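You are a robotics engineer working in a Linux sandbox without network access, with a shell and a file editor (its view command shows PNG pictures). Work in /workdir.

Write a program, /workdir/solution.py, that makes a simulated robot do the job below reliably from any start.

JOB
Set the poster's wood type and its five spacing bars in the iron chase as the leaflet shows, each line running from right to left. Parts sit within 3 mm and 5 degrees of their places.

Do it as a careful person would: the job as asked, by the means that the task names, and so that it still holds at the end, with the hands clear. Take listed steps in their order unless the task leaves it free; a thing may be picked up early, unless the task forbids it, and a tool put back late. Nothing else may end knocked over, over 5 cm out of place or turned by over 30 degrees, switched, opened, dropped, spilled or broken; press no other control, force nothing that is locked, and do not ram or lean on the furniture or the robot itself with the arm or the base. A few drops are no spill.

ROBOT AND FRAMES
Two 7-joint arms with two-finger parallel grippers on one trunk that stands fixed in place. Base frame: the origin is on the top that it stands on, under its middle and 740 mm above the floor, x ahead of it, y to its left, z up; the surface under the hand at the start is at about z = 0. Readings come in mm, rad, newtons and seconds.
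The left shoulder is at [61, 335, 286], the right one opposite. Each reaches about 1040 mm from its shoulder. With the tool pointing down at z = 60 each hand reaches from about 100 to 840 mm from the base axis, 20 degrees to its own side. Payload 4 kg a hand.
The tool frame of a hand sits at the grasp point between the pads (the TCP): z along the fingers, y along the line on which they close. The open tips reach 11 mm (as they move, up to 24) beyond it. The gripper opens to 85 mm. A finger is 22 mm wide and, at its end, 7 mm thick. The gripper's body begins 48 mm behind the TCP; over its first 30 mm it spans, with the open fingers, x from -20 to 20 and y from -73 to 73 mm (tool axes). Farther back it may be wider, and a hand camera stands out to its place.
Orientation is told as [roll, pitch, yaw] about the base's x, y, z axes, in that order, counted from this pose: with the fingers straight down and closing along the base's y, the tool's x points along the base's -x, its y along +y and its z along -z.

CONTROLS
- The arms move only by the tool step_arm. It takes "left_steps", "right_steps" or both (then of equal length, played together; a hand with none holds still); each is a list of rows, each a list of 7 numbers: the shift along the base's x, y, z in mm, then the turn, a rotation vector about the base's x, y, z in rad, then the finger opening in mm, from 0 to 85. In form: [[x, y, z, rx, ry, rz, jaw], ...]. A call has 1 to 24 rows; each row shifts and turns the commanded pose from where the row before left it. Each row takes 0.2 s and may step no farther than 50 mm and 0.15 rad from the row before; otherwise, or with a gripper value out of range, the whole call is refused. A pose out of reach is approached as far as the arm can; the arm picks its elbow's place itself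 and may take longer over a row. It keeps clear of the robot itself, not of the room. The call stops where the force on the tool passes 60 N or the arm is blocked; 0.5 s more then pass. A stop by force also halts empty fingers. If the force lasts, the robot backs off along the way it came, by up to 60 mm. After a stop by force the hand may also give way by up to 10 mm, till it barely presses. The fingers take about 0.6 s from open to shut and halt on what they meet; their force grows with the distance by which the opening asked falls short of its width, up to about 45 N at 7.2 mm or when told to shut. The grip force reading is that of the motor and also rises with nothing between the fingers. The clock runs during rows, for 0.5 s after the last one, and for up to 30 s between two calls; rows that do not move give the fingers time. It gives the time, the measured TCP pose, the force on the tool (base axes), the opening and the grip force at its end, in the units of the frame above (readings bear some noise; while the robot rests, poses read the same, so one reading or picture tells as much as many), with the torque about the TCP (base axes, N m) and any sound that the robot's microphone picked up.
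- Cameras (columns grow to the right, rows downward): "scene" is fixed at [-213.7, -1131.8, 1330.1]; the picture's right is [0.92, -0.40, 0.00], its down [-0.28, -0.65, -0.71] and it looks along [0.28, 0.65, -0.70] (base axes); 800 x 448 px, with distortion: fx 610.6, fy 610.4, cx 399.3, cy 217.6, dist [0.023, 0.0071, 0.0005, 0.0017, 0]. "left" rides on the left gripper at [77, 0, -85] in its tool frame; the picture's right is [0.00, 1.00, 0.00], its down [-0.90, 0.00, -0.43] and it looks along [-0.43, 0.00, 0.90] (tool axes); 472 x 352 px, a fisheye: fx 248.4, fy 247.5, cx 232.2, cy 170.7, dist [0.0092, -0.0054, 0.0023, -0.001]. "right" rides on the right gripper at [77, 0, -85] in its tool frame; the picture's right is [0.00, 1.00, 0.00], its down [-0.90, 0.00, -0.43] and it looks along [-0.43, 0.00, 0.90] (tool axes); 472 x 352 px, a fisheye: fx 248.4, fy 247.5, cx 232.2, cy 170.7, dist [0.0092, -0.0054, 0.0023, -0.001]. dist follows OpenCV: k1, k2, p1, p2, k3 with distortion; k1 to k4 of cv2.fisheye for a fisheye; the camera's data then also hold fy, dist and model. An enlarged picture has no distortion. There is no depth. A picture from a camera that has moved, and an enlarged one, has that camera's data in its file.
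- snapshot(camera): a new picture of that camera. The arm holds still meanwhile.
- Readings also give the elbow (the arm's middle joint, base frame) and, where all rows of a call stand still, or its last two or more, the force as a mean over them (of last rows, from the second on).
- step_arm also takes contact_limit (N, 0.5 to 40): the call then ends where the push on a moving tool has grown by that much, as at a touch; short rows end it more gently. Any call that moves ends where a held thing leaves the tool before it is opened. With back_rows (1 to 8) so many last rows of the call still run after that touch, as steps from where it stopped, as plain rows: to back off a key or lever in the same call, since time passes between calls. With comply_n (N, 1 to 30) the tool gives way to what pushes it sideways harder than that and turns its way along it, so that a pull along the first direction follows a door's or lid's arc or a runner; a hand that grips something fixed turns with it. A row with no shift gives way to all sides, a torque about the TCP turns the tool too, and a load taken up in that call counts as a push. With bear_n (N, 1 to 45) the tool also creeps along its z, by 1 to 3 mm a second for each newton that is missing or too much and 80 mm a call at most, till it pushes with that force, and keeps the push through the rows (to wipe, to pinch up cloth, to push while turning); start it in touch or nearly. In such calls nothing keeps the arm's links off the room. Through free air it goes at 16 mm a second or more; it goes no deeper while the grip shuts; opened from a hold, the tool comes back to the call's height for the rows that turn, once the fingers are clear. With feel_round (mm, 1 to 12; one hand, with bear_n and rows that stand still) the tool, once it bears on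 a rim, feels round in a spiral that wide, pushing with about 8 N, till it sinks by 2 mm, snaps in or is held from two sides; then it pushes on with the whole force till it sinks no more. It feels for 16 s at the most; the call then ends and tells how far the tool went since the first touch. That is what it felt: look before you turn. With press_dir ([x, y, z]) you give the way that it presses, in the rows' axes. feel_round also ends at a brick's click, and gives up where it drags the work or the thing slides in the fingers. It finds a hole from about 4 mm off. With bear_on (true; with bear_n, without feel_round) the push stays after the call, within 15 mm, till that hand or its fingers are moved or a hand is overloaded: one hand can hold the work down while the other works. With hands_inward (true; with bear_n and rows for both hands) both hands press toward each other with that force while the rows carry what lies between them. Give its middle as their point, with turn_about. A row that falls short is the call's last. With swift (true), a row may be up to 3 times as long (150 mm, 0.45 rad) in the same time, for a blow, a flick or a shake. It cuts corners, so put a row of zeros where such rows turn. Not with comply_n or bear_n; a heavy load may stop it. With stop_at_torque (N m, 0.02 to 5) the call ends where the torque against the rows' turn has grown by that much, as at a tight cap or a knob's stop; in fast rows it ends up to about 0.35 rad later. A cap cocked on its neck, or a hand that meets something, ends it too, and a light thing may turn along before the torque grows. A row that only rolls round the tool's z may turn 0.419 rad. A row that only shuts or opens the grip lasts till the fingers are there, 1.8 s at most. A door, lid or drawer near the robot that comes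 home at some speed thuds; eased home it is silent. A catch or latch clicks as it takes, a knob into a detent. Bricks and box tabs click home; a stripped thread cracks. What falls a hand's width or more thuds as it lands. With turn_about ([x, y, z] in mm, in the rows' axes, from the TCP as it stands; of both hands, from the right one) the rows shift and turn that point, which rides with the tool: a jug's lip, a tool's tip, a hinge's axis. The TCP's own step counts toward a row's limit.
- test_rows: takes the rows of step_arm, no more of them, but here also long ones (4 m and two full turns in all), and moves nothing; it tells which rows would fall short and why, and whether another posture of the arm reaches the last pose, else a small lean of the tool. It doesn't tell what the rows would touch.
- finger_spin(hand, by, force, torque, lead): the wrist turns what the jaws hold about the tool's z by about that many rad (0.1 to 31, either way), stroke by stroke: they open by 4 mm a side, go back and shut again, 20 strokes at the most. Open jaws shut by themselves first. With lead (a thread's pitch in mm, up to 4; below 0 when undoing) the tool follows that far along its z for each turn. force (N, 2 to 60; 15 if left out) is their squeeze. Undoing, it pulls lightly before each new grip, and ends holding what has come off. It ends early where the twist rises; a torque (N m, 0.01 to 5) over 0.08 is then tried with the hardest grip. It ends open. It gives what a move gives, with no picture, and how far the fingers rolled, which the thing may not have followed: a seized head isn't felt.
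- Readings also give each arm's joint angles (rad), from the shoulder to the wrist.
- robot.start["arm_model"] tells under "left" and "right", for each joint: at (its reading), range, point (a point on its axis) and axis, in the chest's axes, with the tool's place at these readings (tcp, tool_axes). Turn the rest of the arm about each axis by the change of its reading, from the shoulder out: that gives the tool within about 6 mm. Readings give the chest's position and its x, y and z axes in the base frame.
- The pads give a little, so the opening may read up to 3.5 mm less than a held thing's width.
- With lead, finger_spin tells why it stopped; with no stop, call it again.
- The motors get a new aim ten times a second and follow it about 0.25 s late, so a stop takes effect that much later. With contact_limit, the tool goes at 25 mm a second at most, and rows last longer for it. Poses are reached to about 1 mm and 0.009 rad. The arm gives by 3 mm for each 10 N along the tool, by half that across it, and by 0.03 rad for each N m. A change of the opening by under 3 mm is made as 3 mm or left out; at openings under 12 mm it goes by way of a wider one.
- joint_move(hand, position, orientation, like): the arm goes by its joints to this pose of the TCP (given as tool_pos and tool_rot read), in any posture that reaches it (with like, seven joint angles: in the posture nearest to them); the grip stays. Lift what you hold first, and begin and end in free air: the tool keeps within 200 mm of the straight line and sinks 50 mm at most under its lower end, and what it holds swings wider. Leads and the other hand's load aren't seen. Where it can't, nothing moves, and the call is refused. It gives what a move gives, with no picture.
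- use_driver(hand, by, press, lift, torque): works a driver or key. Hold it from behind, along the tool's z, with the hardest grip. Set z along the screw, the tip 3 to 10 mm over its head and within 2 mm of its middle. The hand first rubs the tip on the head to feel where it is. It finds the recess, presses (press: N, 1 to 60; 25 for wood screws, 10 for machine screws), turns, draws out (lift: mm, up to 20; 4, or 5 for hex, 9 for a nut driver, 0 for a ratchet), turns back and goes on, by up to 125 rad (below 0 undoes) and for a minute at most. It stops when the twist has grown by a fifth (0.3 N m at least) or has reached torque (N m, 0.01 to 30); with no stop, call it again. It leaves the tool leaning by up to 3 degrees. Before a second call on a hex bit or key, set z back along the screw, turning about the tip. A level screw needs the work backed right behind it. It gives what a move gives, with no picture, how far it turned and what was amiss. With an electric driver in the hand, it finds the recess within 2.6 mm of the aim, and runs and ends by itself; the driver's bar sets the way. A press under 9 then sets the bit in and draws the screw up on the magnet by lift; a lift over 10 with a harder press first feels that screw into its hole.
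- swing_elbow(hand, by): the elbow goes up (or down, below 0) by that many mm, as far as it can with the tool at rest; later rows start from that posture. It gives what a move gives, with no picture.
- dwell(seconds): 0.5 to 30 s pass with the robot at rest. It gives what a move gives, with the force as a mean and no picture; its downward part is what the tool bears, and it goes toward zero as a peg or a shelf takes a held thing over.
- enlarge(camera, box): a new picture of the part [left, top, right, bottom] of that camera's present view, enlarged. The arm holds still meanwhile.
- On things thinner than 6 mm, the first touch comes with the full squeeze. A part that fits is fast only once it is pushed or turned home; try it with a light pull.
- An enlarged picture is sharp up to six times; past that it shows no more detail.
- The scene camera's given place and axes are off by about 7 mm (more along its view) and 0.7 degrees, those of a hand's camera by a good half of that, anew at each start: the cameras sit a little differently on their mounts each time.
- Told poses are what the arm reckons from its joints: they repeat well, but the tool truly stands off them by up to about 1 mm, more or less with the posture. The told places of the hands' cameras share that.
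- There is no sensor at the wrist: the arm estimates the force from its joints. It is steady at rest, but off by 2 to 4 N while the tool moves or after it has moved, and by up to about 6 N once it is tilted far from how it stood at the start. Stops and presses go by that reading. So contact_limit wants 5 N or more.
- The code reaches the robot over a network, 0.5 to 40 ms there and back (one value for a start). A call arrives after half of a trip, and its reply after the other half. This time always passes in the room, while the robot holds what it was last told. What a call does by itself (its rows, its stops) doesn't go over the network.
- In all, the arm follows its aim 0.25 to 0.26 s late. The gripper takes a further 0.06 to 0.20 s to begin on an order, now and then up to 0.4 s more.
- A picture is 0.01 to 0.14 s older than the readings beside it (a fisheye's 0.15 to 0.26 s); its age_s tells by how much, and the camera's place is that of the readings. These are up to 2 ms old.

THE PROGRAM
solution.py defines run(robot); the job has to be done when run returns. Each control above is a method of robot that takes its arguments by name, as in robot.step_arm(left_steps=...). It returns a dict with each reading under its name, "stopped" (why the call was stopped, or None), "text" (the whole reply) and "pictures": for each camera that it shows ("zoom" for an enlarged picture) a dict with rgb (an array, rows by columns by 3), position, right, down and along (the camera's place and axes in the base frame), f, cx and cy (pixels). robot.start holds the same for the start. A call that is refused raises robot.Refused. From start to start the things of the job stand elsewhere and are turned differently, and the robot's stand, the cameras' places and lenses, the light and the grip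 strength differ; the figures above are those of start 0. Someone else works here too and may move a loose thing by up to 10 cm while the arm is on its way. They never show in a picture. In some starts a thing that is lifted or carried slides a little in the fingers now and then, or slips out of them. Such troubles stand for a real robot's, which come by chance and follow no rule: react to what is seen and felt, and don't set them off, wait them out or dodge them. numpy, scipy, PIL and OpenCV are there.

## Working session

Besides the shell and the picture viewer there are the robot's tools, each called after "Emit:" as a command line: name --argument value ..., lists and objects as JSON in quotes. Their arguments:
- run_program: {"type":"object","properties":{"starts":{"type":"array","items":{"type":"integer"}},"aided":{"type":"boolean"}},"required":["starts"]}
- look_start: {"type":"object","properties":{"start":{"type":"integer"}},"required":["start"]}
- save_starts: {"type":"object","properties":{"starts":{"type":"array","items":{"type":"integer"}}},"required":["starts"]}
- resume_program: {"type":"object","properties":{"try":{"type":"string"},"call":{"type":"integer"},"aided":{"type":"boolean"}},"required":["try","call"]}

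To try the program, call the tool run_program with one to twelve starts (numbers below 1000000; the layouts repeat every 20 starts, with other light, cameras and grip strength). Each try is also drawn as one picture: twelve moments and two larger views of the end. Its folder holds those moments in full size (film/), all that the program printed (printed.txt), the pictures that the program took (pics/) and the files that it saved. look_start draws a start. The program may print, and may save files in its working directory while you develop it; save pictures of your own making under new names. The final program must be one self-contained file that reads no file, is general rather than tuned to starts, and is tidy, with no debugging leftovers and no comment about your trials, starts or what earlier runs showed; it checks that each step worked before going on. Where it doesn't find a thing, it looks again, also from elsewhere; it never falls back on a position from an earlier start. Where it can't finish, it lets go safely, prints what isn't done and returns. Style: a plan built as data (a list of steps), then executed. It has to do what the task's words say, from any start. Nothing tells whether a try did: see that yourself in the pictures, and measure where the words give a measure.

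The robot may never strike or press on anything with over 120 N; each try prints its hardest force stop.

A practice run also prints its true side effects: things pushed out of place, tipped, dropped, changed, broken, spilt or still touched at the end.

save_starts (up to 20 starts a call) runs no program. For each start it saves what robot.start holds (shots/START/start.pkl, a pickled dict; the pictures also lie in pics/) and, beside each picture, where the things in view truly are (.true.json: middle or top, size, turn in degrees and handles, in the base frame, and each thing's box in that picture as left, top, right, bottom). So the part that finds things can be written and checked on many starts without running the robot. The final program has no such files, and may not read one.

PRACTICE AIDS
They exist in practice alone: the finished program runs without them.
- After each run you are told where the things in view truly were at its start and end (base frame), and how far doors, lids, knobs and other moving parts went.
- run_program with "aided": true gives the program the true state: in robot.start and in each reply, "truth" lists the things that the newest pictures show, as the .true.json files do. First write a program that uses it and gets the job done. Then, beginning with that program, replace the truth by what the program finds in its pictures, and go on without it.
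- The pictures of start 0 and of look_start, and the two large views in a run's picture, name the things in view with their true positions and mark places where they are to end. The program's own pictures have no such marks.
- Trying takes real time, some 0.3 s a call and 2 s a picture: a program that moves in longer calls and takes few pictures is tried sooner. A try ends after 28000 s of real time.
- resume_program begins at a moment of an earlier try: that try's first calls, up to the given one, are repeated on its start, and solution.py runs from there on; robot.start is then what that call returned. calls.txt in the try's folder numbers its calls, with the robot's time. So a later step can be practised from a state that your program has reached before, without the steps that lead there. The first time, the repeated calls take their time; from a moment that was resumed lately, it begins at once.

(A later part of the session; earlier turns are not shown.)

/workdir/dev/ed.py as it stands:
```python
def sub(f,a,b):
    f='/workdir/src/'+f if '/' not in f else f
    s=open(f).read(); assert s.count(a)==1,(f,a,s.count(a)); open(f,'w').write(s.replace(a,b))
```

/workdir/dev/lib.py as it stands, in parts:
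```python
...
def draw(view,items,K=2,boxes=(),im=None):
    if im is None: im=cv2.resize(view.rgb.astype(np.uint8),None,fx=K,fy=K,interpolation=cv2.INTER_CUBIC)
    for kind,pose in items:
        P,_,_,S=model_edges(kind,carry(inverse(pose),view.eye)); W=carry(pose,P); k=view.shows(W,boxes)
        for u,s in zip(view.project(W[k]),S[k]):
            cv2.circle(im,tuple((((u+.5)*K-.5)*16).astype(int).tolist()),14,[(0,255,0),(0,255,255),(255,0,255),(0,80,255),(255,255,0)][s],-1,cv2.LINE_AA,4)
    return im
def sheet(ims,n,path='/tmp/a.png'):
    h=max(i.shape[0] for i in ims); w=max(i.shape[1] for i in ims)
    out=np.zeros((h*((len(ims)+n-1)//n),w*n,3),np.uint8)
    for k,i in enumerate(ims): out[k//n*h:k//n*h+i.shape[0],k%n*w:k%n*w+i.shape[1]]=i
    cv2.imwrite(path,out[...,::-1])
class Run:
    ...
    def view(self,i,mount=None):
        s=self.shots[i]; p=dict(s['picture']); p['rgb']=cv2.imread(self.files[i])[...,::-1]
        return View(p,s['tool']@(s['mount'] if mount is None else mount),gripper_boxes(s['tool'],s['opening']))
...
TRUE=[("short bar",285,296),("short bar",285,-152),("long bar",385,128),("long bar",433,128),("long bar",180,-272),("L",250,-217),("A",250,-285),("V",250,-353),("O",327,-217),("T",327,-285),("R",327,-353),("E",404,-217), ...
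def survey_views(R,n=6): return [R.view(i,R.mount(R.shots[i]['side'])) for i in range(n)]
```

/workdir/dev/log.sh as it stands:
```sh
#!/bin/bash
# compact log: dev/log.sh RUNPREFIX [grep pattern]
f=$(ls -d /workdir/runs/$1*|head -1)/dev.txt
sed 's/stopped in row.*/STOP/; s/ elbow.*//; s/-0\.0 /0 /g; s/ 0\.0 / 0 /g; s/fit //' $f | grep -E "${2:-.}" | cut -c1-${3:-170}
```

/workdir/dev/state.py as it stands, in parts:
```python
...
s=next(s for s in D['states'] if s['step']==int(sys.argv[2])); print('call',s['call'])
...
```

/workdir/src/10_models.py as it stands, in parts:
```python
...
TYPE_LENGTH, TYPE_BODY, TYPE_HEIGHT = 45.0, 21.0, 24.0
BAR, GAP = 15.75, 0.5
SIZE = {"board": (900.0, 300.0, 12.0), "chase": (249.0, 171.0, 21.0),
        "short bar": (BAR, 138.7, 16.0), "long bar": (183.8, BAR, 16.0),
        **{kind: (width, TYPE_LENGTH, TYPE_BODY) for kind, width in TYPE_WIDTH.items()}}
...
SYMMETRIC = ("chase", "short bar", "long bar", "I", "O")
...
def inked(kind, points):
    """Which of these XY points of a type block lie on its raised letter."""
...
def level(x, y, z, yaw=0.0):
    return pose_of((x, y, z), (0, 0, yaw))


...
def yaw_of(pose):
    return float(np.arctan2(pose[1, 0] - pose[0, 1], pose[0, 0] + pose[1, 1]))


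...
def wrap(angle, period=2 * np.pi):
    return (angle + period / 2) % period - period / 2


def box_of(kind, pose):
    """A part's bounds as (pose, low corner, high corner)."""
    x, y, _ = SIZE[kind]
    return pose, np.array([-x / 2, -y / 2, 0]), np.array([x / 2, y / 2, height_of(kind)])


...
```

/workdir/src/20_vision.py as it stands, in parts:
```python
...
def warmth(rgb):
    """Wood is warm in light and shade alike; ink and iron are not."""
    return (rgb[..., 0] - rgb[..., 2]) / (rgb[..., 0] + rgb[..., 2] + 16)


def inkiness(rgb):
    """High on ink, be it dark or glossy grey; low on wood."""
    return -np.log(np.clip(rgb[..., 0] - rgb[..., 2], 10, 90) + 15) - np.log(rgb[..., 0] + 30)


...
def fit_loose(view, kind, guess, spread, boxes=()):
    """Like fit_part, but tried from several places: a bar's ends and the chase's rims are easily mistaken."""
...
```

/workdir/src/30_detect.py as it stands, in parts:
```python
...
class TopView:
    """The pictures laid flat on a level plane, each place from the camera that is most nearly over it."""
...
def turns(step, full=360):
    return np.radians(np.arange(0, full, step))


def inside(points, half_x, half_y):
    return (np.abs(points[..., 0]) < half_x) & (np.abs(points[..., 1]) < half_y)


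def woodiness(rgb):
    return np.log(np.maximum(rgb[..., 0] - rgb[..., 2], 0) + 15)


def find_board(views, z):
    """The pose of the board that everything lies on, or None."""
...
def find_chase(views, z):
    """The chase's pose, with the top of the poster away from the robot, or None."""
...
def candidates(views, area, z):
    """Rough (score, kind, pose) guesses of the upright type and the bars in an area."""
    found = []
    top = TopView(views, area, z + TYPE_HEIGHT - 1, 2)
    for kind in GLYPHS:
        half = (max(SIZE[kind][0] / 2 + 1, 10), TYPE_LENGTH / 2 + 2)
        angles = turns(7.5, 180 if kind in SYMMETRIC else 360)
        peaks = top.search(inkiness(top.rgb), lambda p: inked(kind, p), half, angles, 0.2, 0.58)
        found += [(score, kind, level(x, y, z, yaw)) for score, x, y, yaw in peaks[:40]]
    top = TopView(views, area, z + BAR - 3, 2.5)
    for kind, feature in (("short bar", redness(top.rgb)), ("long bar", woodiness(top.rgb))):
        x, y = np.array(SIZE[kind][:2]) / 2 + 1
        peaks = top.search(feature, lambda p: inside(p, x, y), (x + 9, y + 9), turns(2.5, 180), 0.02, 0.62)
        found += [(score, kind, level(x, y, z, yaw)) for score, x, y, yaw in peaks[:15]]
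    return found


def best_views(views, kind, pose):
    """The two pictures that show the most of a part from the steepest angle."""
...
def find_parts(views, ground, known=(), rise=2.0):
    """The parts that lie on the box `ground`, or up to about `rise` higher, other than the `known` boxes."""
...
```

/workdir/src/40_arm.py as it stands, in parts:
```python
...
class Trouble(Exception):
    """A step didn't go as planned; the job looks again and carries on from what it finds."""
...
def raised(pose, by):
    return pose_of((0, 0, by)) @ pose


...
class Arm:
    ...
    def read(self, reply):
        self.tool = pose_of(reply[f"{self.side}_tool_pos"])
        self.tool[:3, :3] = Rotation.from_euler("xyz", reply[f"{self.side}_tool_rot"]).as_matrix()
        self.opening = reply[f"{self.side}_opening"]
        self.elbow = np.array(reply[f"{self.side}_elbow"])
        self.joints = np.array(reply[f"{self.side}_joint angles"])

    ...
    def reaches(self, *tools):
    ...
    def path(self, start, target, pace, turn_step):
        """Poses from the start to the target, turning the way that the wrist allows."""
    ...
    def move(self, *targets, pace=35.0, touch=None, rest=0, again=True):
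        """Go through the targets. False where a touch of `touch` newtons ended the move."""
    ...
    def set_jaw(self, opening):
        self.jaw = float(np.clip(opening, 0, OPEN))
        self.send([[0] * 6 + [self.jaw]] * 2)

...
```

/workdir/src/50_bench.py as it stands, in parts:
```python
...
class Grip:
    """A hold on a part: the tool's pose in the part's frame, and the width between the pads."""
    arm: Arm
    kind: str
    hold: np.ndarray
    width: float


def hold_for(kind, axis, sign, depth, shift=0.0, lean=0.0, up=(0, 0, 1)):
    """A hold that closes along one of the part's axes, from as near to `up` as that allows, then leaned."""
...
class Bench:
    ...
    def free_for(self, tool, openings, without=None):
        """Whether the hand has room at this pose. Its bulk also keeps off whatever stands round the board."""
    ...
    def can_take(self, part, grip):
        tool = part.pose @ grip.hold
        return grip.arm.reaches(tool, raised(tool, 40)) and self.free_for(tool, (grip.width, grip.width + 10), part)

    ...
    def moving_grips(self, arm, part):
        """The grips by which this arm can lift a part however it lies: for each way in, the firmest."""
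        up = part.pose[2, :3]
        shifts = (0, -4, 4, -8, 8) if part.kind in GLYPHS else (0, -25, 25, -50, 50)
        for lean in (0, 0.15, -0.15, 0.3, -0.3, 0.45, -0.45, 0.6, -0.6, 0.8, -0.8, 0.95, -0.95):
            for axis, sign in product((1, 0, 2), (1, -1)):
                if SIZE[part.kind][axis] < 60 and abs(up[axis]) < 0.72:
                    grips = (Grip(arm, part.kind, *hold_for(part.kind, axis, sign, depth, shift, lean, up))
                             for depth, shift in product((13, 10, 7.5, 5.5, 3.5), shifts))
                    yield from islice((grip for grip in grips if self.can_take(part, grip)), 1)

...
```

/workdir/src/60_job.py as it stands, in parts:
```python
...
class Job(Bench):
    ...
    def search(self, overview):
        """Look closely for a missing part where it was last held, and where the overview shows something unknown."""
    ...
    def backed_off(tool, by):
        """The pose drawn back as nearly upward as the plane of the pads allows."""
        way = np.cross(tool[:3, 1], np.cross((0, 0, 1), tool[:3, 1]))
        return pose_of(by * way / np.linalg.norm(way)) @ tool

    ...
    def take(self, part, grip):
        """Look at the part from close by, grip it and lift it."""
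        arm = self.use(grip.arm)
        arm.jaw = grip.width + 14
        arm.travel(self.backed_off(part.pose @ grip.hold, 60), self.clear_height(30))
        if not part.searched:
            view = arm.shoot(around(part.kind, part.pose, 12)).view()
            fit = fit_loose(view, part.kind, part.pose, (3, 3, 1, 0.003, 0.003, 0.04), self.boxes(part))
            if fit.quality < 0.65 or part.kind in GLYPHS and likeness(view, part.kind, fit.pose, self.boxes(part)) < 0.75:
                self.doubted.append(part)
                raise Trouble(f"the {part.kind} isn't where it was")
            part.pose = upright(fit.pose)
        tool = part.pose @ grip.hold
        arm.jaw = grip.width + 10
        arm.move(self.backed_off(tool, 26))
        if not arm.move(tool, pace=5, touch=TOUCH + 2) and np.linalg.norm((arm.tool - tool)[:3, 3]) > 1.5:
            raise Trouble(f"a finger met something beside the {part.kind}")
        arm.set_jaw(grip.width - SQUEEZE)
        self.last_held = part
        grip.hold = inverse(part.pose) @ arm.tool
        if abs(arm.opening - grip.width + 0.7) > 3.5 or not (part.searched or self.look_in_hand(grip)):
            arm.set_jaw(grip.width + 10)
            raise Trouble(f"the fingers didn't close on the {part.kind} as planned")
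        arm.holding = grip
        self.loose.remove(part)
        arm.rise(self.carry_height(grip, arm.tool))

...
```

```bash
cd /workdir && sed -n 208,232p runs/035_start40/dev.txt | cut -c1-330; python3 - <<'E'
exec(open('/workdir/dev/lib.py').read())
ims=[]
for n,ids in (('035_start42',(0,1)),('035_start43',(1,2))):
    R=Run(n)
    for i in ids: ims.append(R.view(i).rgb.astype(np.uint8))
print([i.shape for i in ims])
sheet(ims,2)
E
```

```text
t=777 c=407 survey
t=804 c=423 inspect right
   fit fit_chase chase shot 117 q1.00 [1.2 -0.7 -0.2 | 0.0 -0.0 0.5]
   set: s(0.4,0.4,-0.0) s(-0.2,0.2,-0.0) l(0.5,0.5,0.1) l(0.2,-0.2,-0.0) A(0.3,0.4,-0.0) T(-1.0,-0.0,-0.1) E(-1.4,0.2,0.5) unseen []
   parts 11 missing ['L'] U(404,364,12,-90) I(404,-285,12,90) E(250,432,12,-90) T(327,-285,12,-89) V(248,-353,12,-90) R(250,364,12,-90) O(326,-217,12,90) E(404,-217,12,-89) R(325,-353,11,-90) !(404,431,12,-90) long bar(179,-273,12,90)
t=810 c=426 search 
t=810 c=426 examine [290.18177679 138.94075868  54.16786   ] 
t=810 c=426 look_round [290.18177679 138.94075868  54.16786   ] 75
   stray L views 4 last shot 121 rating 1.15 [288.6 140.5 17.6 | -0.4 -0.3 -86.5] tilt 0
t=836 c=434 adopt L[288.6 140.5 16.7 | 0.0 0.0 -86.5]
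    search -> True cpu 5.3
t=836 c=434 work_on L at (-8, 31)
t=836 c=434 move_aside L[288.6 140.5 16.7 | 0.0 0.0 -86.5]
t=836 c=434 take L[288.6 140.5 16.7 | 0.0 0.0 -86.5] right[0.0 0.0 39.4 | 0.0 0.0 180.0]
   send 438 right [287.5 140.7 59.8 | 0.2 -0.4 93.3] F [-0.4  0.6 -1.6] open 39.9 stopped in row 1 (right hand): the force on the tool passed its limit at 60 N (the readings are from after the
   text 438 ['stops so far: 1, the hardest at 60 N']
   text 439 ['stops so far: 1, the hardest at 60 N']
   TROUBLE take the fingers didn't close on the L as planned
   TROUBLE move_aside the fingers didn't close on the L as planned
   TROUBLE work_on the fingers didn't close on the L as planned
t=853 c=439 recover
   text 440 ['stops so far: 1, the hardest at 60 N']
   text 441 ['stops so far: 1, the hardest at 60 N']
   text 442 ['stops so far: 1, the hardest at 60 N']
t=857 c=442 survey
[(472, 472, 3), (472, 472, 3), (472, 472, 3), (472, 472, 3)]
```

View /tmp/a.png

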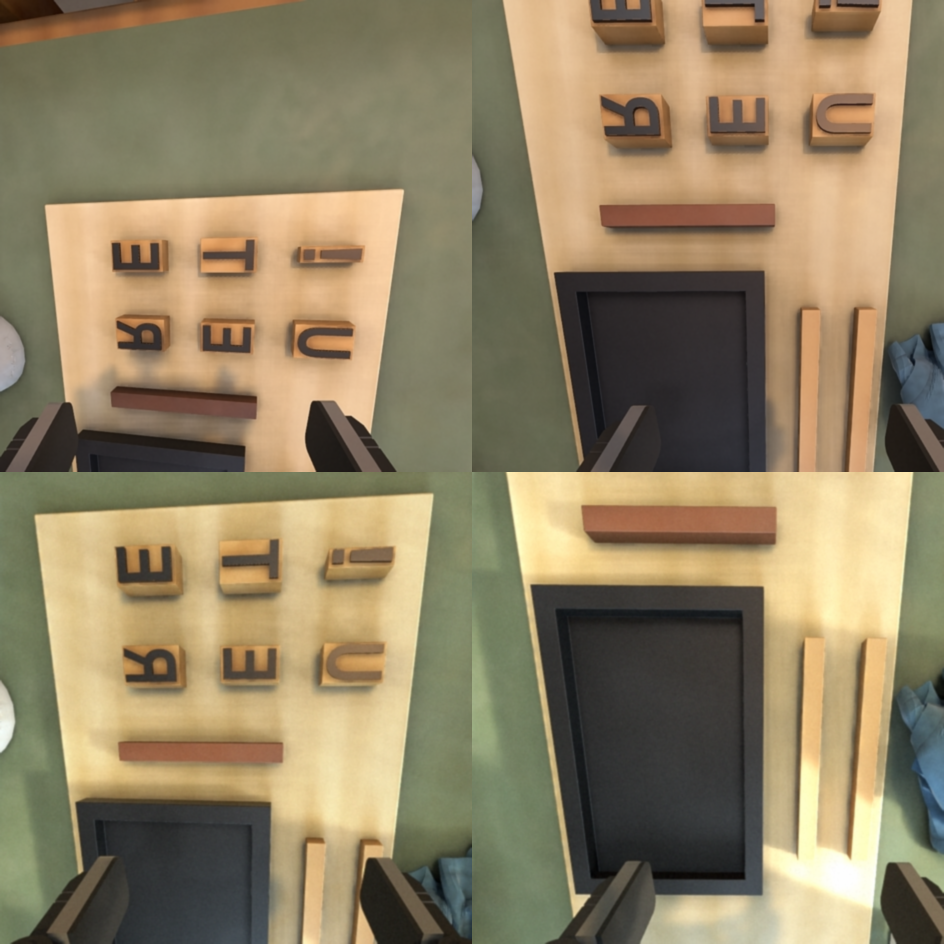

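```bash
cd /workdir && grep -n -E " 8(3[5-9]|4[0-9]|5[0-9])(\.[0-9]+)? s" runs/035_start40/calls.txt | cut -c1-220 | head -20; head -3 runs/035_start40/calls.txt | cut -c1-200; python3 - <<'E'
exec(open('/workdir/dev/lib.py').read())
R=Run('035_start40')
import pickle
D=pickle.load(open(R.d+'/dev.pkl','rb'))
st=[s for s in D['extra']['strays'] if s['kind']=='L'][0]
ims=[draw(R.view(i),[('L',st['pose'])],1) for i in st['ids']]
sheet(ims,2)
E
sed -n 120,150p dev/tail.py; cat dev/state.py
```

```text
496:496 836.3 s step_arm
497:497 837.8 s swing_elbow
498:498 837.8 s enlarge
499:499 844.0 s test_rows
500:500 846.1 s step_arm
501:501 847.1 s swing_elbow
502:502 848.4 s step_arm
503:503 850.1 s step_arm
504:504 851.8 s step_arm
505:505 852.9 s step_arm
506:506 854.0 s step_arm
507:507 855.9 s step_arm
508:508 857.0 s step_arm
1 4.0 s step_arm
2 7.3 s step_arm
3 8.9 s swing_elbow
        vars(a).update(v); a.robot = robot; a.lens["rgb"] = np.zeros(a.lens["rgb"], np.uint8)
        a.read(robot.start); a.easy_posture = [0.3, 0.3, 0, 1.5, 0, 1.3, 0]
        if np.abs(a.aim - a.tool).max() > 3: a.aim = a.tool.copy()
    job.busy, job.chase, job.board, job.calibrated = job.arms[d["busy"]], d["chase"], d["board"], set(job.arms)
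    job.loose, job.placed = [Part(*p) for p in d["loose"]], {PLAN[i]: p for i, p in d["placed"].items()}
    return job
_work0 = Job.work_on
def _work(self, step):
    if not any(a.holding for a in self.arms) and not any(p.searched for p in self.loose):
        _STATES.append(dict(step=PLAN.index(step), call=self.arms[0].robot.calls, data=_freeze(self)))
    return _work0(self, step)
Job.work_on = _work
_EXTRA = {}
_run0 = run
def run(robot):
    t0 = _time.time()
    try:
        _run0(_Robot(robot))
    except Exception:
        _say(traceback.format_exc()); print(traceback.format_exc()[-400:])
    _say("END t=%.0f calls=%d real=%.0f" % (_CLK[0], _CLK[1], _time.time() - t0))
    pickle.dump(dict(shots=_SHOTS, fits=_FITS, searches=_SEARCHES, states=_STATES, extra=_EXTRA), open("dev.pkl", "wb"))
# python3 dev/state.py RUN STEP  -> prints the call to resume from, writes /tmp/state.py
import sys,glob,pickle,base64
D=pickle.load(open(glob.glob(f'/workdir/runs/{sys.argv[1]}*')[0]+'/dev.pkl','rb'))
s=next(s for s in D['states'] if s['step']==int(sys.argv[2])); print('call',s['call'])
open('/tmp/state.py','w').write('\nimport base64\n_STATE = base64.b64decode(%r)\n'%base64.b64encode(s['data']))
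```

View /tmp/a.png

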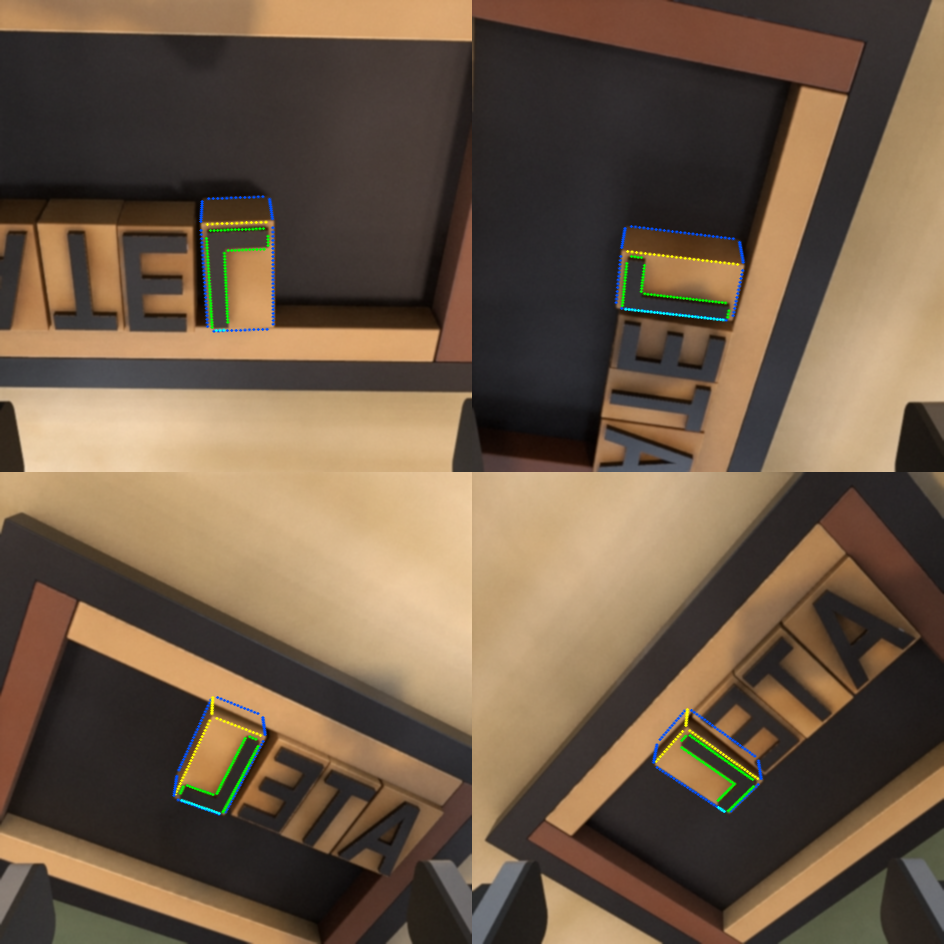

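```bash
cd /workdir && cp solution.py /tmp/sol_slips.py && cat > solution.py <<'E'
import numpy as np
def show(tag, r):
    print(tag, r["right_tool_pos"], r["right_ft_force"], r["right_opening"], r["right_grip_force"], (r.get("stopped") or "")[:60])
def run(robot):
    show("start", robot.start)
    robot.enlarge(camera="right", box=[150, 170, 330, 350])
    for jaw in (52, 49, 46, 43, 40, 37):
        show(jaw, robot.step_arm(right_steps=[[0]*6+[jaw]]*2))
    robot.enlarge(camera="right", box=[150, 170, 330, 350])
    show("lift", robot.step_arm(right_steps=[[0,0,10,0,0,0,37]]*3))
    robot.enlarge(camera="right", box=[150, 170, 330, 350])
E
```

```text
(no output)
```

Emit:
resume_program --try "035_start40" --call 503

```text
start 40: the program ran to its end; ended at 857 s after 10 calls; force stops 0; side effects: wj type l03 is still touched; picture: runs/036_start40/film.png
truly, at the start (base frame, mm): iron type chase middle [260.0, 128.0, 23.0], turned -90.0 degrees; short spacing bar middle [285.0, 296.0, 20.0], turned -90.0 degrees; short spacing bar middle [285.0, -152.0, 20.0], turned -90.0 degrees; long spacing bar middle [385.0, 128.0, 20.0], turned -90.0 degrees; long spacing bar middle [433.0, 128.0, 20.0], turned -90.0 degrees; long spacing bar middle [180.0, -272.0, 20.0], turned -90.0 degrees; letter a block middle [250.0, -285.0, 24.0], turned -90.0 degrees; letter t block middle [327.0, 431.0, 24.0], turned -90.0 degrees; letter e block middle [327.0, 363.0, 24.0], turned -90.0 degrees; letter l block middle [250.0, -217.0, 24.0], turned -90.0 degrees; letter i block middle [404.0, -285.0, 24.0], turned -90.0 degrees; letter e block middle [250.0, 431.0, 24.0], turned -90.0 degrees; letter r block middle [250.0, 363.0, 24.0], turned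 -90.0 degrees; letter o block middle [327.0, -217.0, 24.0], turned -90.0 degrees; letter u block middle [404.0, 363.0, 24.0], turned -90.0 degrees; letter v block middle [250.0, -353.0, 24.0], turned -90.0 degrees
truly, at the end (base frame, mm): iron type chase middle [260.0, 128.0, 23.0], turned -90.0 degrees; short spacing bar middle [260.0, 228.0, 25.0], turned -90.0 degrees; short spacing bar middle [260.0, 27.0, 25.0], turned -90.0 degrees; long spacing bar middle [322.0, 127.0, 25.0], turned -90.0 degrees; long spacing bar middle [198.0, 128.0, 25.0], turned -90.0 degrees; long spacing bar middle [180.0, -272.0, 20.0], turned -90.0 degrees; letter a block middle [291.0, 53.0, 29.0], turned -90.0 degrees; letter t block middle [291.0, 85.0, 29.0], turned -90.0 degrees; letter e block middle [291.0, 112.0, 29.0], turned -90.0 degrees; letter l block middle [288.0, 141.0, 59.0], turned -87.0 degrees; letter i block middle [404.0, -285.0, 24.0], turned -90.0 degrees; letter e block middle [250.0, 431.0, 24.0], turned -90.0 degrees; letter r block middle [250.0, 363.0, 24.0], turned -90.0 degrees; letter o block middle [327.0, -217.0, 24.0], turned -90.0 degrees; letter u block middle [404.0, 363.0, 24.0], turned -90.0 degrees; letter v block middle [250.0, -353.0, 24.0], turned -90.0 degrees
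start [287.9, 140.4, 56.7] [-0.9, 0.7, 0.7] 55.2 0.1 
52 [287.9, 140.3, 56.6] [-0.8, 0.8, 0.3] 52.5 0.0 
49 [287.9, 140.3, 56.6] [-0.8, 0.8, 0.2] 49.1 0.0 
46 [287.9, 140.3, 56.5] [-0.9, 0.8, 0.3] 46.4 0.1 
43 [287.9, 140.3, 56.5] [-0.9, 0.8, 0.3] 44.7 3.6 
40 [287.9, 140.3, 56.6] [-1.0, 0.8, 0.5] 44.7 19.6 
37 [287.9, 140.3, 56.6] [-0.9, 0.8, 0.5] 44.7 19.9 
lift [288.1, 140.4, 87.4] [-1.3, 1.0, -0.3] 44.7 19.6
```

```bash
cd /workdir && cat > solution.py <<'E'
import numpy as np
def show(tag, r):
    print(tag, r["right_tool_pos"], r["right_ft_force"], r["right_opening"], r["right_grip_force"], (r.get("stopped") or "")[:60])
def run(robot):
    for seq in ((48, 37, 55), (48, 43, 37, 55), (48, 0, 55), (37, 55)):
        for jaw in seq:
            show(jaw, robot.step_arm(right_steps=[[0]*6+[jaw]]*2))
E
```

```text
(no output)
```

Emit:
resume_program --try "035_start40" --call 503

```text
start 40: the program ran to its end; ended at 870 s after 12 calls; force stops 0; side effects: none; picture: runs/037_start40/film.png
truly, at the start (base frame, mm): iron type chase middle [260.0, 128.0, 23.0], turned -90.0 degrees; short spacing bar middle [285.0, 296.0, 20.0], turned -90.0 degrees; short spacing bar middle [285.0, -152.0, 20.0], turned -90.0 degrees; long spacing bar middle [385.0, 128.0, 20.0], turned -90.0 degrees; long spacing bar middle [433.0, 128.0, 20.0], turned -90.0 degrees; long spacing bar middle [180.0, -272.0, 20.0], turned -90.0 degrees; letter a block middle [250.0, -285.0, 24.0], turned -90.0 degrees; letter t block middle [327.0, 431.0, 24.0], turned -90.0 degrees; letter e block middle [327.0, 363.0, 24.0], turned -90.0 degrees; letter l block middle [250.0, -217.0, 24.0], turned -90.0 degrees; letter i block middle [404.0, -285.0, 24.0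], turned -90.0 degrees; letter e block middle [250.0, 431.0, 24.0], turned -90.0 degrees; letter r block middle [250.0, 363.0, 24.0], turned -90.0 degrees; letter o block middle [327.0, -217.0, 24.0], turned -90.0 degrees; letter u block middle [404.0, 363.0, 24.0], turned -90.0 degrees; letter v block middle [250.0, -353.0, 24.0], turned -90.0 degrees
truly, at the end (base frame, mm): iron type chase middle [260.0, 128.0, 23.0], turned -90.0 degrees; short spacing bar middle [260.0, 228.0, 25.0], turned -90.0 degrees; short spacing bar middle [260.0, 27.0, 25.0], turned -90.0 degrees; long spacing bar middle [322.0, 127.0, 25.0], turned -90.0 degrees; long spacing bar middle [198.0, 128.0, 25.0], turned -90.0 degrees; long spacing bar middle [180.0, -272.0, 20.0], turned -90.0 degrees; letter a block middle [291.0, 53.0, 29.0], turned -90.0 degrees; letter t block middle [291.0, 85.0, 29.0], turned -90.0 degrees; letter e block middle [291.0, 111.0, 29.0], turned -90.0 degrees; letter l block middle [289.0, 142.0, 29.0], turned -87.0 degrees; letter i block middle [404.0, -285.0, 24.0], turned -90.0 degrees; letter e block middle [250.0, 431.0, 24.0], turned -90.0 degrees; letter r block middle [250.0, 363.0, 24.0], turned -90.0 degrees; letter o block middle [327.0, -217.0, 24.0], turned -90.0 degrees; letter u block middle [404.0, 363.0, 24.0], turned -90.0 degrees; letter v block middle [250.0, -353.0, 24.0], turned -90.0 degrees
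48 [287.9, 140.3, 56.6] [-0.8, 0.8, 0.3] 48.3 0.0 
37 [287.8, 140.4, 56.8] [-1.0, 0.7, 0.6] 44.7 20.5 
55 [287.8, 140.3, 56.8] [-0.8, 0.8, 0.2] 54.8 0.0 
48 [287.9, 140.3, 56.8] [-0.9, 0.8, 0.2] 48.1 0.1 
43 [287.9, 140.3, 56.8] [-0.9, 0.9, 0.3] 44.7 3.5 
37 [288.4, 141.4, 58.8] [-2.4, 0.9, 4.0] 42.4 20.7 
55 [288.4, 141.2, 58.7] [-0.9, 1.1, 0.0] 55.6 0.0 
48 [288.4, 141.2, 58.7] [-1.0, 1.2, 0.0] 48.3 0.0 
0 [288.7, 141.2, 59.7] [-1.4, 0.7, 2.9] 39.9 21.1 
55 [288.6, 141.1, 58.8] [-1.6, 0.8, 0.7] 55.2 0.0 
37 [288.5, 141.3, 59.7] [-1.4, 1.5, 2.9] 39.9 5.4 
55 [288.6, 141.4, 58.5] [-1.2, 1.2, 0.5] 54.8 0.0
```

```bash
cd /workdir && cat > solution.py <<'E'
import numpy as np
def show(tag, r):
    return "%s:%.1f,%.1f,%.0f,F%.0f%s" % (tag, r["right_tool_pos"][2], r["right_opening"], r["right_grip_force"], r["right_ft_force"][2], " STOP" if r.get("stopped") else "")
def run(robot):
    def go(dz, jaw, n=2): return robot.step_arm(right_steps=[[0,0,dz/n,0,0,0,jaw]]*n)
    for dz, seq in ((0, (41, 52)), (0, (41, 52)), (0, (40, 52)), (-1.3, (41, 52)), (0, (37, 52)), (0, (37, 55)), (0, (37, 55)), (0, (48, 43, 37, 55)), (0, (0, 55))):
        out = [show("at", go(dz, 52 if dz else robot._j if hasattr(robot, "_j") else 52))] if dz else []
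        for jaw in seq:
            out.append(show(jaw, go(0, jaw)))
        print(" ".join(out))
E
```

```text
(no output)
```

Emit:
resume_program --try "035_start40" --call 503

```text
start 40: the program ran to its end; ended at 886 s after 21 calls; force stops 0; side effects: none; picture: runs/038_start40/film.png
truly, at the start (base frame, mm): iron type chase middle [260.0, 128.0, 23.0], turned -90.0 degrees; short spacing bar middle [285.0, 296.0, 20.0], turned -90.0 degrees; short spacing bar middle [285.0, -152.0, 20.0], turned -90.0 degrees; long spacing bar middle [385.0, 128.0, 20.0], turned -90.0 degrees; long spacing bar middle [433.0, 128.0, 20.0], turned -90.0 degrees; long spacing bar middle [180.0, -272.0, 20.0], turned -90.0 degrees; letter a block middle [250.0, -285.0, 24.0], turned -90.0 degrees; letter t block middle [327.0, 431.0, 24.0], turned -90.0 degrees; letter e block middle [327.0, 363.0, 24.0], turned -90.0 degrees; letter l block middle [250.0, -217.0, 24.0], turned -90.0 degrees; letter i block middle [404.0, -285.0, 24.0], turned -90.0 degrees; letter e block middle [250.0, 431.0, 24.0], turned -90.0 degrees; letter r block middle [250.0, 363.0, 24.0], turned -90.0 degrees; letter o block middle [327.0, -217.0, 24.0], turned -90.0 degrees; letter u block middle [404.0, 363.0, 24.0], turned -90.0 degrees; letter v block middle [250.0, -353.0, 24.0], turned -90.0 degrees
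truly, at the end (base frame, mm): iron type chase middle [260.0, 128.0, 23.0], turned -90.0 degrees; short spacing bar middle [260.0, 228.0, 25.0], turned -90.0 degrees; short spacing bar middle [260.0, 27.0, 25.0], turned -90.0 degrees; long spacing bar middle [322.0, 127.0, 25.0], turned -90.0 degrees; long spacing bar middle [198.0, 128.0, 25.0], turned -90.0 degrees; long spacing bar middle [180.0, -272.0, 20.0], turned -90.0 degrees; letter a block middle [291.0, 53.0, 29.0], turned -90.0 degrees; letter t block middle [291.0, 85.0, 29.0], turned -90.0 degrees; letter e block middle [291.0, 112.0, 29.0], turned -90.0 degrees; letter l block middle [289.0, 141.0, 29.0], turned -87.0 degrees; letter i block middle [404.0, -285.0, 24.0], turned -90.0 degrees; letter e block middle [250.0, 431.0, 24.0], turned -90.0 degrees; letter r block middle [250.0, 363.0, 24.0], turned -90.0 degrees; letter o block middle [327.0, -217.0, 24.0], turned -90.0 degrees; letter u block middle [404.0, 363.0, 24.0], turned -90.0 degrees; letter v block middle [250.0, -353.0, 24.0], turned -90.0 degrees
41:59.0,42.4,2,F4 52:59.1,52.5,0,F-1
41:59.4,41.6,0,F0 52:59.4,52.7,0,F-1
40:59.6,40.7,0,F0 52:58.5,51.7,0,F0
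at:55.2,51.7,0,F0 41:55.3,44.7,20,F-0 52:55.3,52.1,0,F-1
37:55.3,44.7,21,F-0 52:55.3,52.1,0,F-1
37:55.3,44.7,21,F-0 55:55.2,55.2,0,F-1
37:55.3,44.7,20,F-1 55:55.2,55.2,0,F-1
48:55.0,48.1,0,F-1 43:55.0,44.7,3,F-0 37:55.1,44.7,19,F-0 55:55.1,55.2,0,F-1
0:55.1,44.7,21,F-0 55:55.1,55.2,0,F-1
```

```bash
cd /workdir && cat dev/ed.py && python3 - <<'E'
exec(open('/workdir/dev/ed.py').read())
sub('src/50_bench.py','''    """A hold on a part: the tool's pose in the part's frame, and the width between the pads."""
    arm: Arm
    kind: str
    hold: np.ndarray
    width: float
''','''    """A hold on a part: the tool's pose in the part's frame, and the width between the pads."""
    arm: Arm
    kind: str
    hold: np.ndarray
    width: float
    play: float = 10.0          # how much wider the fingers come down
''')
sub('src/50_bench.py','''        return grip.arm.reaches(tool, raised(tool, 40)) and self.free_for(tool, (grip.width, grip.width + 10), part)''',
'''        return (grip.arm.reaches(tool, raised(tool, 40))
                and self.free_for(raised(tool, 1), (grip.width, grip.width + grip.play), part))''')
sub('src/50_bench.py','''                    grips = (Grip(arm, part.kind, *hold_for(part.kind, axis, sign, depth, shift, lean, up))
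                             for depth, shift in product((13, 10, 7.5, 5.5, 3.5), shifts))''',
'''                    grips = (Grip(arm, part.kind, *hold_for(part.kind, axis, sign, depth, shift, lean, up), play)
                             for depth, play, shift in product((13, 10, 7.5, 6, 4.6), (10, 5), shifts))''')
sub('src/60_job.py','''        arm.jaw = grip.width + 10
        arm.move(self.backed_off(tool, 26))''','''        arm.jaw = grip.width + grip.play
        arm.move(self.backed_off(tool, 26))''')
sub('src/60_job.py','''            arm.set_jaw(grip.width + 10)
            raise Trouble(f"the fingers didn't close''','''            arm.set_jaw(grip.width + grip.play)
            raise Trouble(f"the fingers didn't close''')
E
python3 - <<'E'
exec(open('/workdir/dev/lib.py').read())
for n in ('035_start42','035_start40','034_start32','034_start34','035_start41'):
    R=Run(n); views=survey_views(R)
    for vs,tag in ((views,'all'),(views[:1],0),(views[1:2],1)):
        top=TopView(vs,(130,490,-450,510),12+23,2)
        pk=top.search(inkiness(top.rgb),lambda p: inked('!',p),(10,24.5),turns(7.5),0.2,0.3)
        print(n,tag,[(i,round(s,2),round(np.degrees(a))) for i,(s,x,y,a) in enumerate(pk) if np.hypot(x-404,y-431)<8])
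E
```

```text
def sub(f,a,b):
    f='/workdir/src/'+f if '/' not in f else f
    s=open(f).read(); assert s.count(a)==1,(f,a,s.count(a)); open(f,'w').write(s.replace(a,b))
035_start42 all [(97, 0.54, 270)]
035_start42 0 [(28, 0.54, 270)]
035_start42 1 [(45, 0.48, 270)]
035_start40 all [(89, 0.54, 270)]
035_start40 0 [(24, 0.54, 270)]
035_start40 1 []
034_start32 all [(68, 0.59, 270)]
034_start32 0 [(20, 0.59, 270)]
034_start32 1 []
034_start34 all [(84, 0.55, 270)]
034_start34 0 [(23, 0.55, 270)]
034_start34 1 [(21, 0.66, 270)]
035_start41 all [(170, 0.45, 270)]
035_start41 0 [(46, 0.45, 270)]
035_start41 1 [(141, 0.31, 270)]
```

```bash
cd /workdir && nproc && cat > /tmp/t1.py <<'E'
exec(open('/workdir/dev/lib.py').read())
from multiprocessing import Pool
cv2.setNumThreads(1)
names=[os.path.basename(d) for d in sorted(glob.glob('runs/03[345]_*'))]
def f(n):
    R=Run(n); views=survey_views(R)
    top=TopView(views,(130,490,-450,510),12+23,2)
    out=[]
    for kind,(tx,ty) in (('!',(404,431)),('I',(404,-285))):
        w=SIZE[kind][0]/2
        for feat,floor,tmpl,half in ((inkiness(top.rgb),0.2,lambda p: inked(kind,p),(10,24.5)),
                 (inkiness(top.rgb),0.2,lambda p: inked(kind,p),(w+1,24.5)),
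                 (inkiness(top.rgb),0.2,lambda p: inked(kind,p),(w+.3,23)),
                 (-warmth(top.rgb),0.03,lambda p: inked(kind,p),(10,24.5)),
                 (inkiness(top.rgb),0.2,lambda p: np.where((abs(p[...,0])>w+.5)&(abs(p[...,0])<w+7),np.nan,inked(kind,p)),(w+13,24.5)),
                 (inkiness(top.rgb),0.2,lambda p: inked(kind,p),(20,30)),
                 ):
            pk=top.search(feat,tmpl,half,turns(7.5),floor,0.2)
            r=[(i,s) for i,(s,x,y,a) in enumerate(pk) if np.hypot(x-tx,y-ty)<7 and abs(wrap(a+np.pi/2,np.pi))<.15]
            out.append("%3d %.2f"%(r[0] if r else (999,0)))
    return n+' '+' | '.join(out)
with Pool(4) as p: print('\n'.join(p.map(f,names)))
E
python3 /tmp/t1.py
```

```text
2
033_start10   1 0.75 |   1 0.80 |   0 0.88 | 999 0.00 |   1 0.85 |   1 0.70 |   0 0.91 |   0 0.90 |   0 0.92 |   0 0.69 |   0 0.92 |   0 0.87
033_start11   1 0.76 |   0 0.83 |   0 0.89 |  39 0.50 |   0 0.87 |   1 0.71 |   0 0.87 |   0 0.86 |   0 0.89 |   0 0.76 |   0 0.90 |   0 0.84
033_start12   2 0.77 |   2 0.79 |   0 0.85 |  60 0.46 |   0 0.85 |   1 0.73 |   0 0.90 |   0 0.89 |   0 0.91 |   0 0.83 |   0 0.89 |   0 0.83
033_start13   2 0.74 |   0 0.78 |   0 0.85 | 213 0.35 |   0 0.84 |   1 0.70 |   0 0.90 |   0 0.89 |   0 0.91 |   0 0.75 |   0 0.91 |   0 0.86
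033_start14   0 0.80 |   0 0.85 |   0 0.91 |  86 0.41 |   0 0.88 |   1 0.75 |   0 0.88 |   0 0.88 |   0 0.89 |   0 0.72 |   0 0.89 |   0 0.83
033_start15  10 0.70 |   0 0.79 |   0 0.86 | 292 0.32 |   0 0.84 |   1 0.67 |   0 0.91 |   0 0.91 |   0 0.93 |   0 0.77 |   0 0.91 |   0 0.85
033_start16   2 0.75 |   0 0.80 |   0 0.85 | 999 0.00 |   0 0.84 |   1 0.69 |   0 0.90 |   0 0.89 |   0 0.91 |   0 0.73 |   0 0.91 |   0 0.87
033_start17   1 0.84 |   0 0.86 |   0 0.91 |  28 0.49 |   0 0.89 |   1 0.79 |   0 0.93 |   0 0.92 |   0 0.94 |   0 0.77 |   0 0.93 |   0 0.89
034_start18   2 0.75 |   2 0.77 |   0 0.83 | 276 0.30 |   1 0.83 |   1 0.71 |   0 0.93 |   0 0.92 |   0 0.95 |   0 0.80 |   0 0.93 |   0 0.88
034_start19   0 0.83 |   0 0.86 |   0 0.91 |  18 0.52 |   0 0.88 |   1 0.76 |   0 0.90 |   0 0.88 |   0 0.90 |   0 0.74 |   0 0.90 |   0 0.86
034_start22   0 0.81 |   0 0.80 |   0 0.84 |  40 0.48 |   0 0.85 |   1 0.77 |   0 0.89 |   0 0.89 |   0 0.91 |   0 0.77 |   0 0.89 |   0 0.84
034_start24  32 0.64 |   8 0.72 |   1 0.83 |  37 0.50 |   1 0.82 |   6 0.64 |   0 0.91 |   0 0.91 |   0 0.95 |   0 0.80 |   0 0.92 |   0 0.84
034_start29   1 0.79 |   0 0.82 |   0 0.87 |  33 0.49 |   0 0.85 |   1 0.74 |   0 0.89 |   0 0.88 |   0 0.89 |   0 0.77 |   0 0.90 |   0 0.86
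034_start32  68 0.59 |   3 0.73 |   2 0.77 | 234 0.36 |   1 0.79 |  11 0.60 |   0 0.89 |   0 0.88 |   0 0.90 |   0 0.74 |   0 0.90 |   0 0.86
034_start34  84 0.55 |  42 0.63 |  11 0.70 | 999 0.00 |   1 0.76 |  18 0.57 |   0 0.93 |   0 0.92 |   0 0.95 |   0 0.74 |   0 0.93 |   0 0.88
034_start35   1 0.79 |   0 0.82 |   0 0.88 | 266 0.31 |   0 0.86 |   1 0.74 |   0 0.91 |   0 0.90 |   0 0.92 |   1 0.72 |   0 0.91 |   0 0.88
035_start35   1 0.78 |   0 0.82 |   0 0.88 | 293 0.28 |   0 0.86 |   1 0.73 |   0 0.89 |   0 0.87 |   0 0.89 |   0 0.71 |   0 0.90 |   0 0.86
035_start40  89 0.54 |   3 0.71 |   1 0.77 | 999 0.00 |   1 0.78 |  17 0.58 |   0 0.87 |   0 0.87 |   0 0.89 |   0 0.73 |   0 0.88 |   0 0.81
035_start41 170 0.45 |  90 0.56 |  15 0.69 | 999 0.00 |   4 0.74 |  28 0.50 |   0 0.89 |   0 0.90 |   0 0.92 |   0 0.75 |   0 0.90 |   0 0.80
035_start42  97 0.54 |  11 0.71 |   0 0.81 | 354 0.27 |   1 0.80 |  16 0.57 |   0 0.89 |   0 0.89 |   0 0.93 |   0 0.75 |   0 0.91 |   0 0.83
035_start43   0 0.92 |   0 0.92 |   0 0.97 |   1 0.66 |   0 0.93 |   0 0.86 |   0 0.93 |   0 0.91 |   0 0.93 |   0 0.77 |   0 0.90 |   0 0.86
035_start44  16 0.69 |   3 0.74 |   0 0.82 | 277 0.30 |   1 0.82 |   1 0.67 |   0 0.90 |   0 0.89 |   0 0.91 |   0 0.76 |   0 0.91 |   0 0.86
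```

```bash
cd /workdir && python3 - <<'E'
exec(open('/workdir/dev/ed.py').read())
sub('src/30_detect.py','''        half = (max(SIZE[kind][0] / 2 + 1, 10), TYPE_LENGTH / 2 + 2)
''','''        half = np.array(SIZE[kind][:2]) / 2 + 0.4
''')
E
cat > dev/det2.py <<'E'
# all surveys (every overview) of the given runs: misses and false finds against what the run itself believed
exec(open('/workdir/dev/lib.py').read())
from multiprocessing import Pool
import time
cv2.setNumThreads(1)
def f(name):
    R=Run(name); views=survey_views(R); t=time.time()
    C=find_chase(views,12)
    B=find_board(views,12); P=find_parts(views,box_of('board',B),[box_of('chase',C)])
    def ok(p,k,x,y): return p.kind==k and np.hypot(p.pose[0,3]-x,p.pose[1,3]-y)<5 and abs(wrap(yaw_of(p.pose)+np.pi/2,np.pi if k in SYMMETRIC else 2*np.pi))<.05
    return ' '.join(map(str,(name,'t %.0f'%(time.time()-t),'miss',[t for t in TRUE if not any(ok(p,*t) for p in P)],'false',[(p.kind,p.pose[:3,3].round()) for p in P if not any(ok(p,*t) for t in TRUE)])))
with Pool(2) as p:
    for r in p.imap(f,[os.path.basename(d) for a in sys.argv[1:] for d in sorted(glob.glob(f'/workdir/runs/{a}*'))]): print(r,flush=True)
E
OMP_NUM_THREADS=1 python3 dev/det2.py 033 034 035
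```

```text
033_start10 t 24 miss [] false []
033_start11 t 24 miss [] false []
033_start12 t 25 miss [] false []
033_start13 t 25 miss [] false []
033_start14 t 24 miss [] false []
033_start15 t 24 miss [] false []
033_start16 t 25 miss [] false []
033_start17 t 24 miss [] false []
034_start18 t 24 miss [] false []
034_start19 t 23 miss [] false []
034_start22 t 25 miss [] false []
034_start24 t 25 miss [] false []
034_start29 t 25 miss [] false []
034_start32 t 25 miss [] false []
034_start34 t 23 miss [] false []
034_start35 t 23 miss [] false []
035_start35 t 23 miss [] false []
035_start40 t 24 miss [] false []
035_start41 t 24 miss [('long bar', 433, 128)] false []
035_start42 t 25 miss [] false []
035_start43 t 22 miss [('long bar', 385, 128), ('long bar', 433, 128)] false []
035_start44 t 24 miss [] false []
```

```bash
cd /workdir && cat > /tmp/t1.py <<'E'
exec(open('/workdir/dev/lib.py').read())
from multiprocessing import Pool
cv2.setNumThreads(1)
names=[os.path.basename(d) for d in sorted(glob.glob('runs/03[345]_*'))]
def f(n):
    R=Run(n); views=survey_views(R)
    top=TopView(views,(130,490,-450,510),12+BAR-3,2.5)
    x, y = np.array(SIZE['long bar'][:2]) / 2 + 1
    r,g,b=np.moveaxis(np.log(top.rgb+10),-1,0)
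    out=[]
    for feat,floor in ((woodiness(top.rgb),0.02),(r-b,0.01),(r-g,0.005)):
        pk=top.search(feat, lambda p: inside(p, x, y), (x + 9, y + 9), turns(2.5, 180), floor, 0.3)
        s=''
        for tx,ty in ((385,128),(433,128),(180,-272)):
            q=[(i,s) for i,(s,px,py,a) in enumerate(pk) if abs(px-tx)<5 and abs(py-ty)<14]
            s+=" %2d %.2f"%(q[0] if q else (99,0))
        out.append(s)
    return n+' '+' | '.join(out)
with Pool(2) as p: print('\n'.join(p.map(f,names)))
E
OMP_NUM_THREADS=1 python3 /tmp/t1.py
```

```text
033_start10   1 0.77  0 0.78  2 0.72 |   0 0.84  2 0.79 99 0.00 |   0 0.91  1 0.82 99 0.00
033_start11   0 0.86  1 0.82  2 0.75 |   0 0.94  1 0.81 99 0.00 |   0 0.96  1 0.83 99 0.00
033_start12   1 0.78  0 0.81  2 0.75 |   0 0.90  1 0.78  2 0.74 |   0 0.93  1 0.81  4 0.73
033_start13   0 0.85  1 0.81  2 0.75 |   1 0.84  3 0.78 99 0.00 |   1 0.87  2 0.81 99 0.00
033_start14   0 0.87  1 0.82  2 0.76 |   1 0.86  3 0.83 99 0.00 |   1 0.89  2 0.85 99 0.00
033_start15   0 0.88  1 0.83  2 0.73 |   1 0.89  2 0.82 99 0.00 |   1 0.90  2 0.83 99 0.00
033_start16   0 0.81  1 0.79  2 0.73 |  99 0.00 99 0.00 99 0.00 |  99 0.00  1 0.80 99 0.00
033_start17   0 0.85  1 0.82  2 0.71 |   0 0.91  2 0.80 99 0.00 |   0 0.95  1 0.81 99 0.00
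034_start18   0 0.85  1 0.82  2 0.75 |  99 0.00  1 0.77 99 0.00 |  99 0.00  1 0.77 99 0.00
034_start19   0 0.83  1 0.78  2 0.75 |   0 0.89  2 0.84 99 0.00 |   0 0.93  1 0.84 99 0.00
034_start22   0 0.83  1 0.82  2 0.73 |   1 0.84  4 0.71 99 0.00 |   0 0.89  3 0.74 99 0.00
034_start24   0 0.81  1 0.79  2 0.74 |   0 0.94  2 0.75 99 0.00 |   0 0.96  4 0.77 99 0.00
034_start29   0 0.84  1 0.80  2 0.73 |   0 0.93  2 0.86 99 0.00 |   0 0.95  1 0.87 99 0.00
034_start32   0 0.80  1 0.78  2 0.73 |   0 0.91  2 0.78  4 0.72 |   0 0.94  1 0.80  2 0.73
034_start34   0 0.82  1 0.79  2 0.73 |   0 0.87  2 0.86 99 0.00 |   0 0.91  1 0.87 99 0.00
034_start35   0 0.82  1 0.78  2 0.74 |   1 0.86  2 0.82 99 0.00 |   1 0.90  2 0.83 99 0.00
035_start35   0 0.84  1 0.81  2 0.76 |  99 0.00  1 0.80 99 0.00 |   1 0.84  2 0.82 99 0.00
035_start40   1 0.77  0 0.79  2 0.75 |   0 0.91  1 0.84  4 0.71 |   0 0.95  1 0.87  5 0.72
035_start41   1 0.73  0 0.78  2 0.72 |   0 0.86  1 0.78 99 0.00 |   0 0.93  1 0.81 99 0.00
035_start42   1 0.75  0 0.78  2 0.71 |   0 0.88  1 0.77 99 0.00 |   0 0.93  2 0.78 99 0.00
035_start43  99 0.00  4 0.63  0 0.71 |  99 0.00 14 0.52 99 0.00 |  99 0.00 99 0.00 99 0.00
035_start44   0 0.84  1 0.82  2 0.76 |   0 0.86  1 0.86 99 0.00 |   0 0.88  1 0.87 99 0.00
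```

```bash
cd /workdir && dev/log.sh 035_start41 "parts|stray|TROUBLE s|long bar shot" 130 | head -24; python3 - <<'E'
exec(open('/workdir/dev/lib.py').read())
R=Run('035_start41'); views=survey_views(R)
ims=[]
g=level(433,128,12,-np.pi/2)
for v in best_views(views,'long bar',g):
    f=fit_loose(v,'long bar',g,(3,3,2,.003,.003,.03)); print(views.index(v),f.quality,f.pose[:3,3]); ims.append(draw(v,[('long bar',f.pose)],1))
sheet(ims,2)
E
```

```text
   parts 17 missing ['long bar', '!'] short bar(286,-153,12,90) T(327,-286,11,-90) O(327,-218,11,89) I(404,-286,12,90) short bar(2
   stray ! views 4 last shot 19 rating 0.89 [403.4 429.4 33.8 | -125.0 -123.5 -7.6] tilt 174
   stray long bar views 4 last shot 19 rating 0.88 [400.3 610.0 13.2 | -39.2 -3.5 -3.1] tilt 39
   stray ! views 4 last shot 23 rating 0.80 [436.3 58.6 33.9 | -174.0 -0.6 30.2] tilt 160
   stray long bar views 4 last shot 23 rating 1.17 [433.2 128.9 12.1 | -0.9 1.3 -90.2] tilt 1
   stray long bar views 8 last shot 27 rating 1.19 [433.4 128.7 12.1 | -0.4 0.6 -90.0] tilt 1
   stray ! views 4 last shot 31 rating 1.03 [403.8 431.1 12.9 | 0.2 -0.3 -90.0] tilt 0
   parts 19 missing [] short bar(285,296,12,90) O(327,-218,12,90) short bar(286,-153,12,89) T(327,431,11,-90) R(250,363,11,-90) T(
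   parts 18 missing ['short bar'] short bar(284,296,11,90) A(250,-285,11,-90) T(327,-285,10,-90) O(327,-218,11,89) R(250,363,11,-9
   stray short bar views 4 last shot 53 rating 1.24 [261.2 43.5 16.8 | -0.8 -1.3 -90.2] tilt 1
   take long bar shot 60 q0.90 [0 -0.5 0.4 | 0 0 -0.2]
   look_in_hand long bar shot 61 q0.98 [0.1 0.1 0 | 0 0 -0.1]
   look_in_hand long bar shot 62 q1.00 [-0.3 0 0.1 | 0 0.4 -0.0]
   take long bar shot 65 q0.93 [-1.4 -1.8 -0.4 | 0 0 0.0]
   look_in_hand long bar shot 66 q1.00 [0.1 0 0 | 0 -0.1 -0.0]
   parts 15 missing ['long bar'] O(328,-218,12,90) T(327,-287,10,-90) I(404,-287,12,90) U(403,363,12,-90) T(327,431,11,-90) E(405,
   stray long bar views 4 last shot 77 rating 1.22 [243.8 127.2 16.8 | 0.3 0.5 90.6] tilt 1
   parts 16 missing [] T(327,431,11,-90) O(327,-218,11,90) R(250,363,11,-90) A(250,-286,12,-90) T(327,-286,11,-90) E(404,-218,12,-
   take long bar shot 85 q0.97 [-1.0 -3.2 -0.5 | 0 0.0 0.1]
   look_in_hand long bar shot 86 q0.97 [0.2 -0.3 0 | 0 -0.1 -0.2]
   look_in_hand long bar shot 87 q1.00 [-0.3 0 0.1 | 0 0.2 -0.0]
   parts 15 missing ['long bar'] R(250,363,11,-90) A(250,-285,12,-90) O(327,-218,12,90) T(327,-286,11,-90) T(327,431,10,-90) E(327
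   stray long bar views 4 last shot 99 rating 1.28 [216.0 127.2 17.3 | -0.4 -0.1 91.0] tilt 0
   parts 9 missing ['E'] O(327,-218,12,90) T(327,-286,12,-90) U(404,363,12,-90) E(250,431,12,-90) V(249,-353,12,-90) R(326,-354,11
2 0.972132668566348 [433.37 127.8   11.94]
1 0.9985377944518472 [432.71 128.1   12.62]
```

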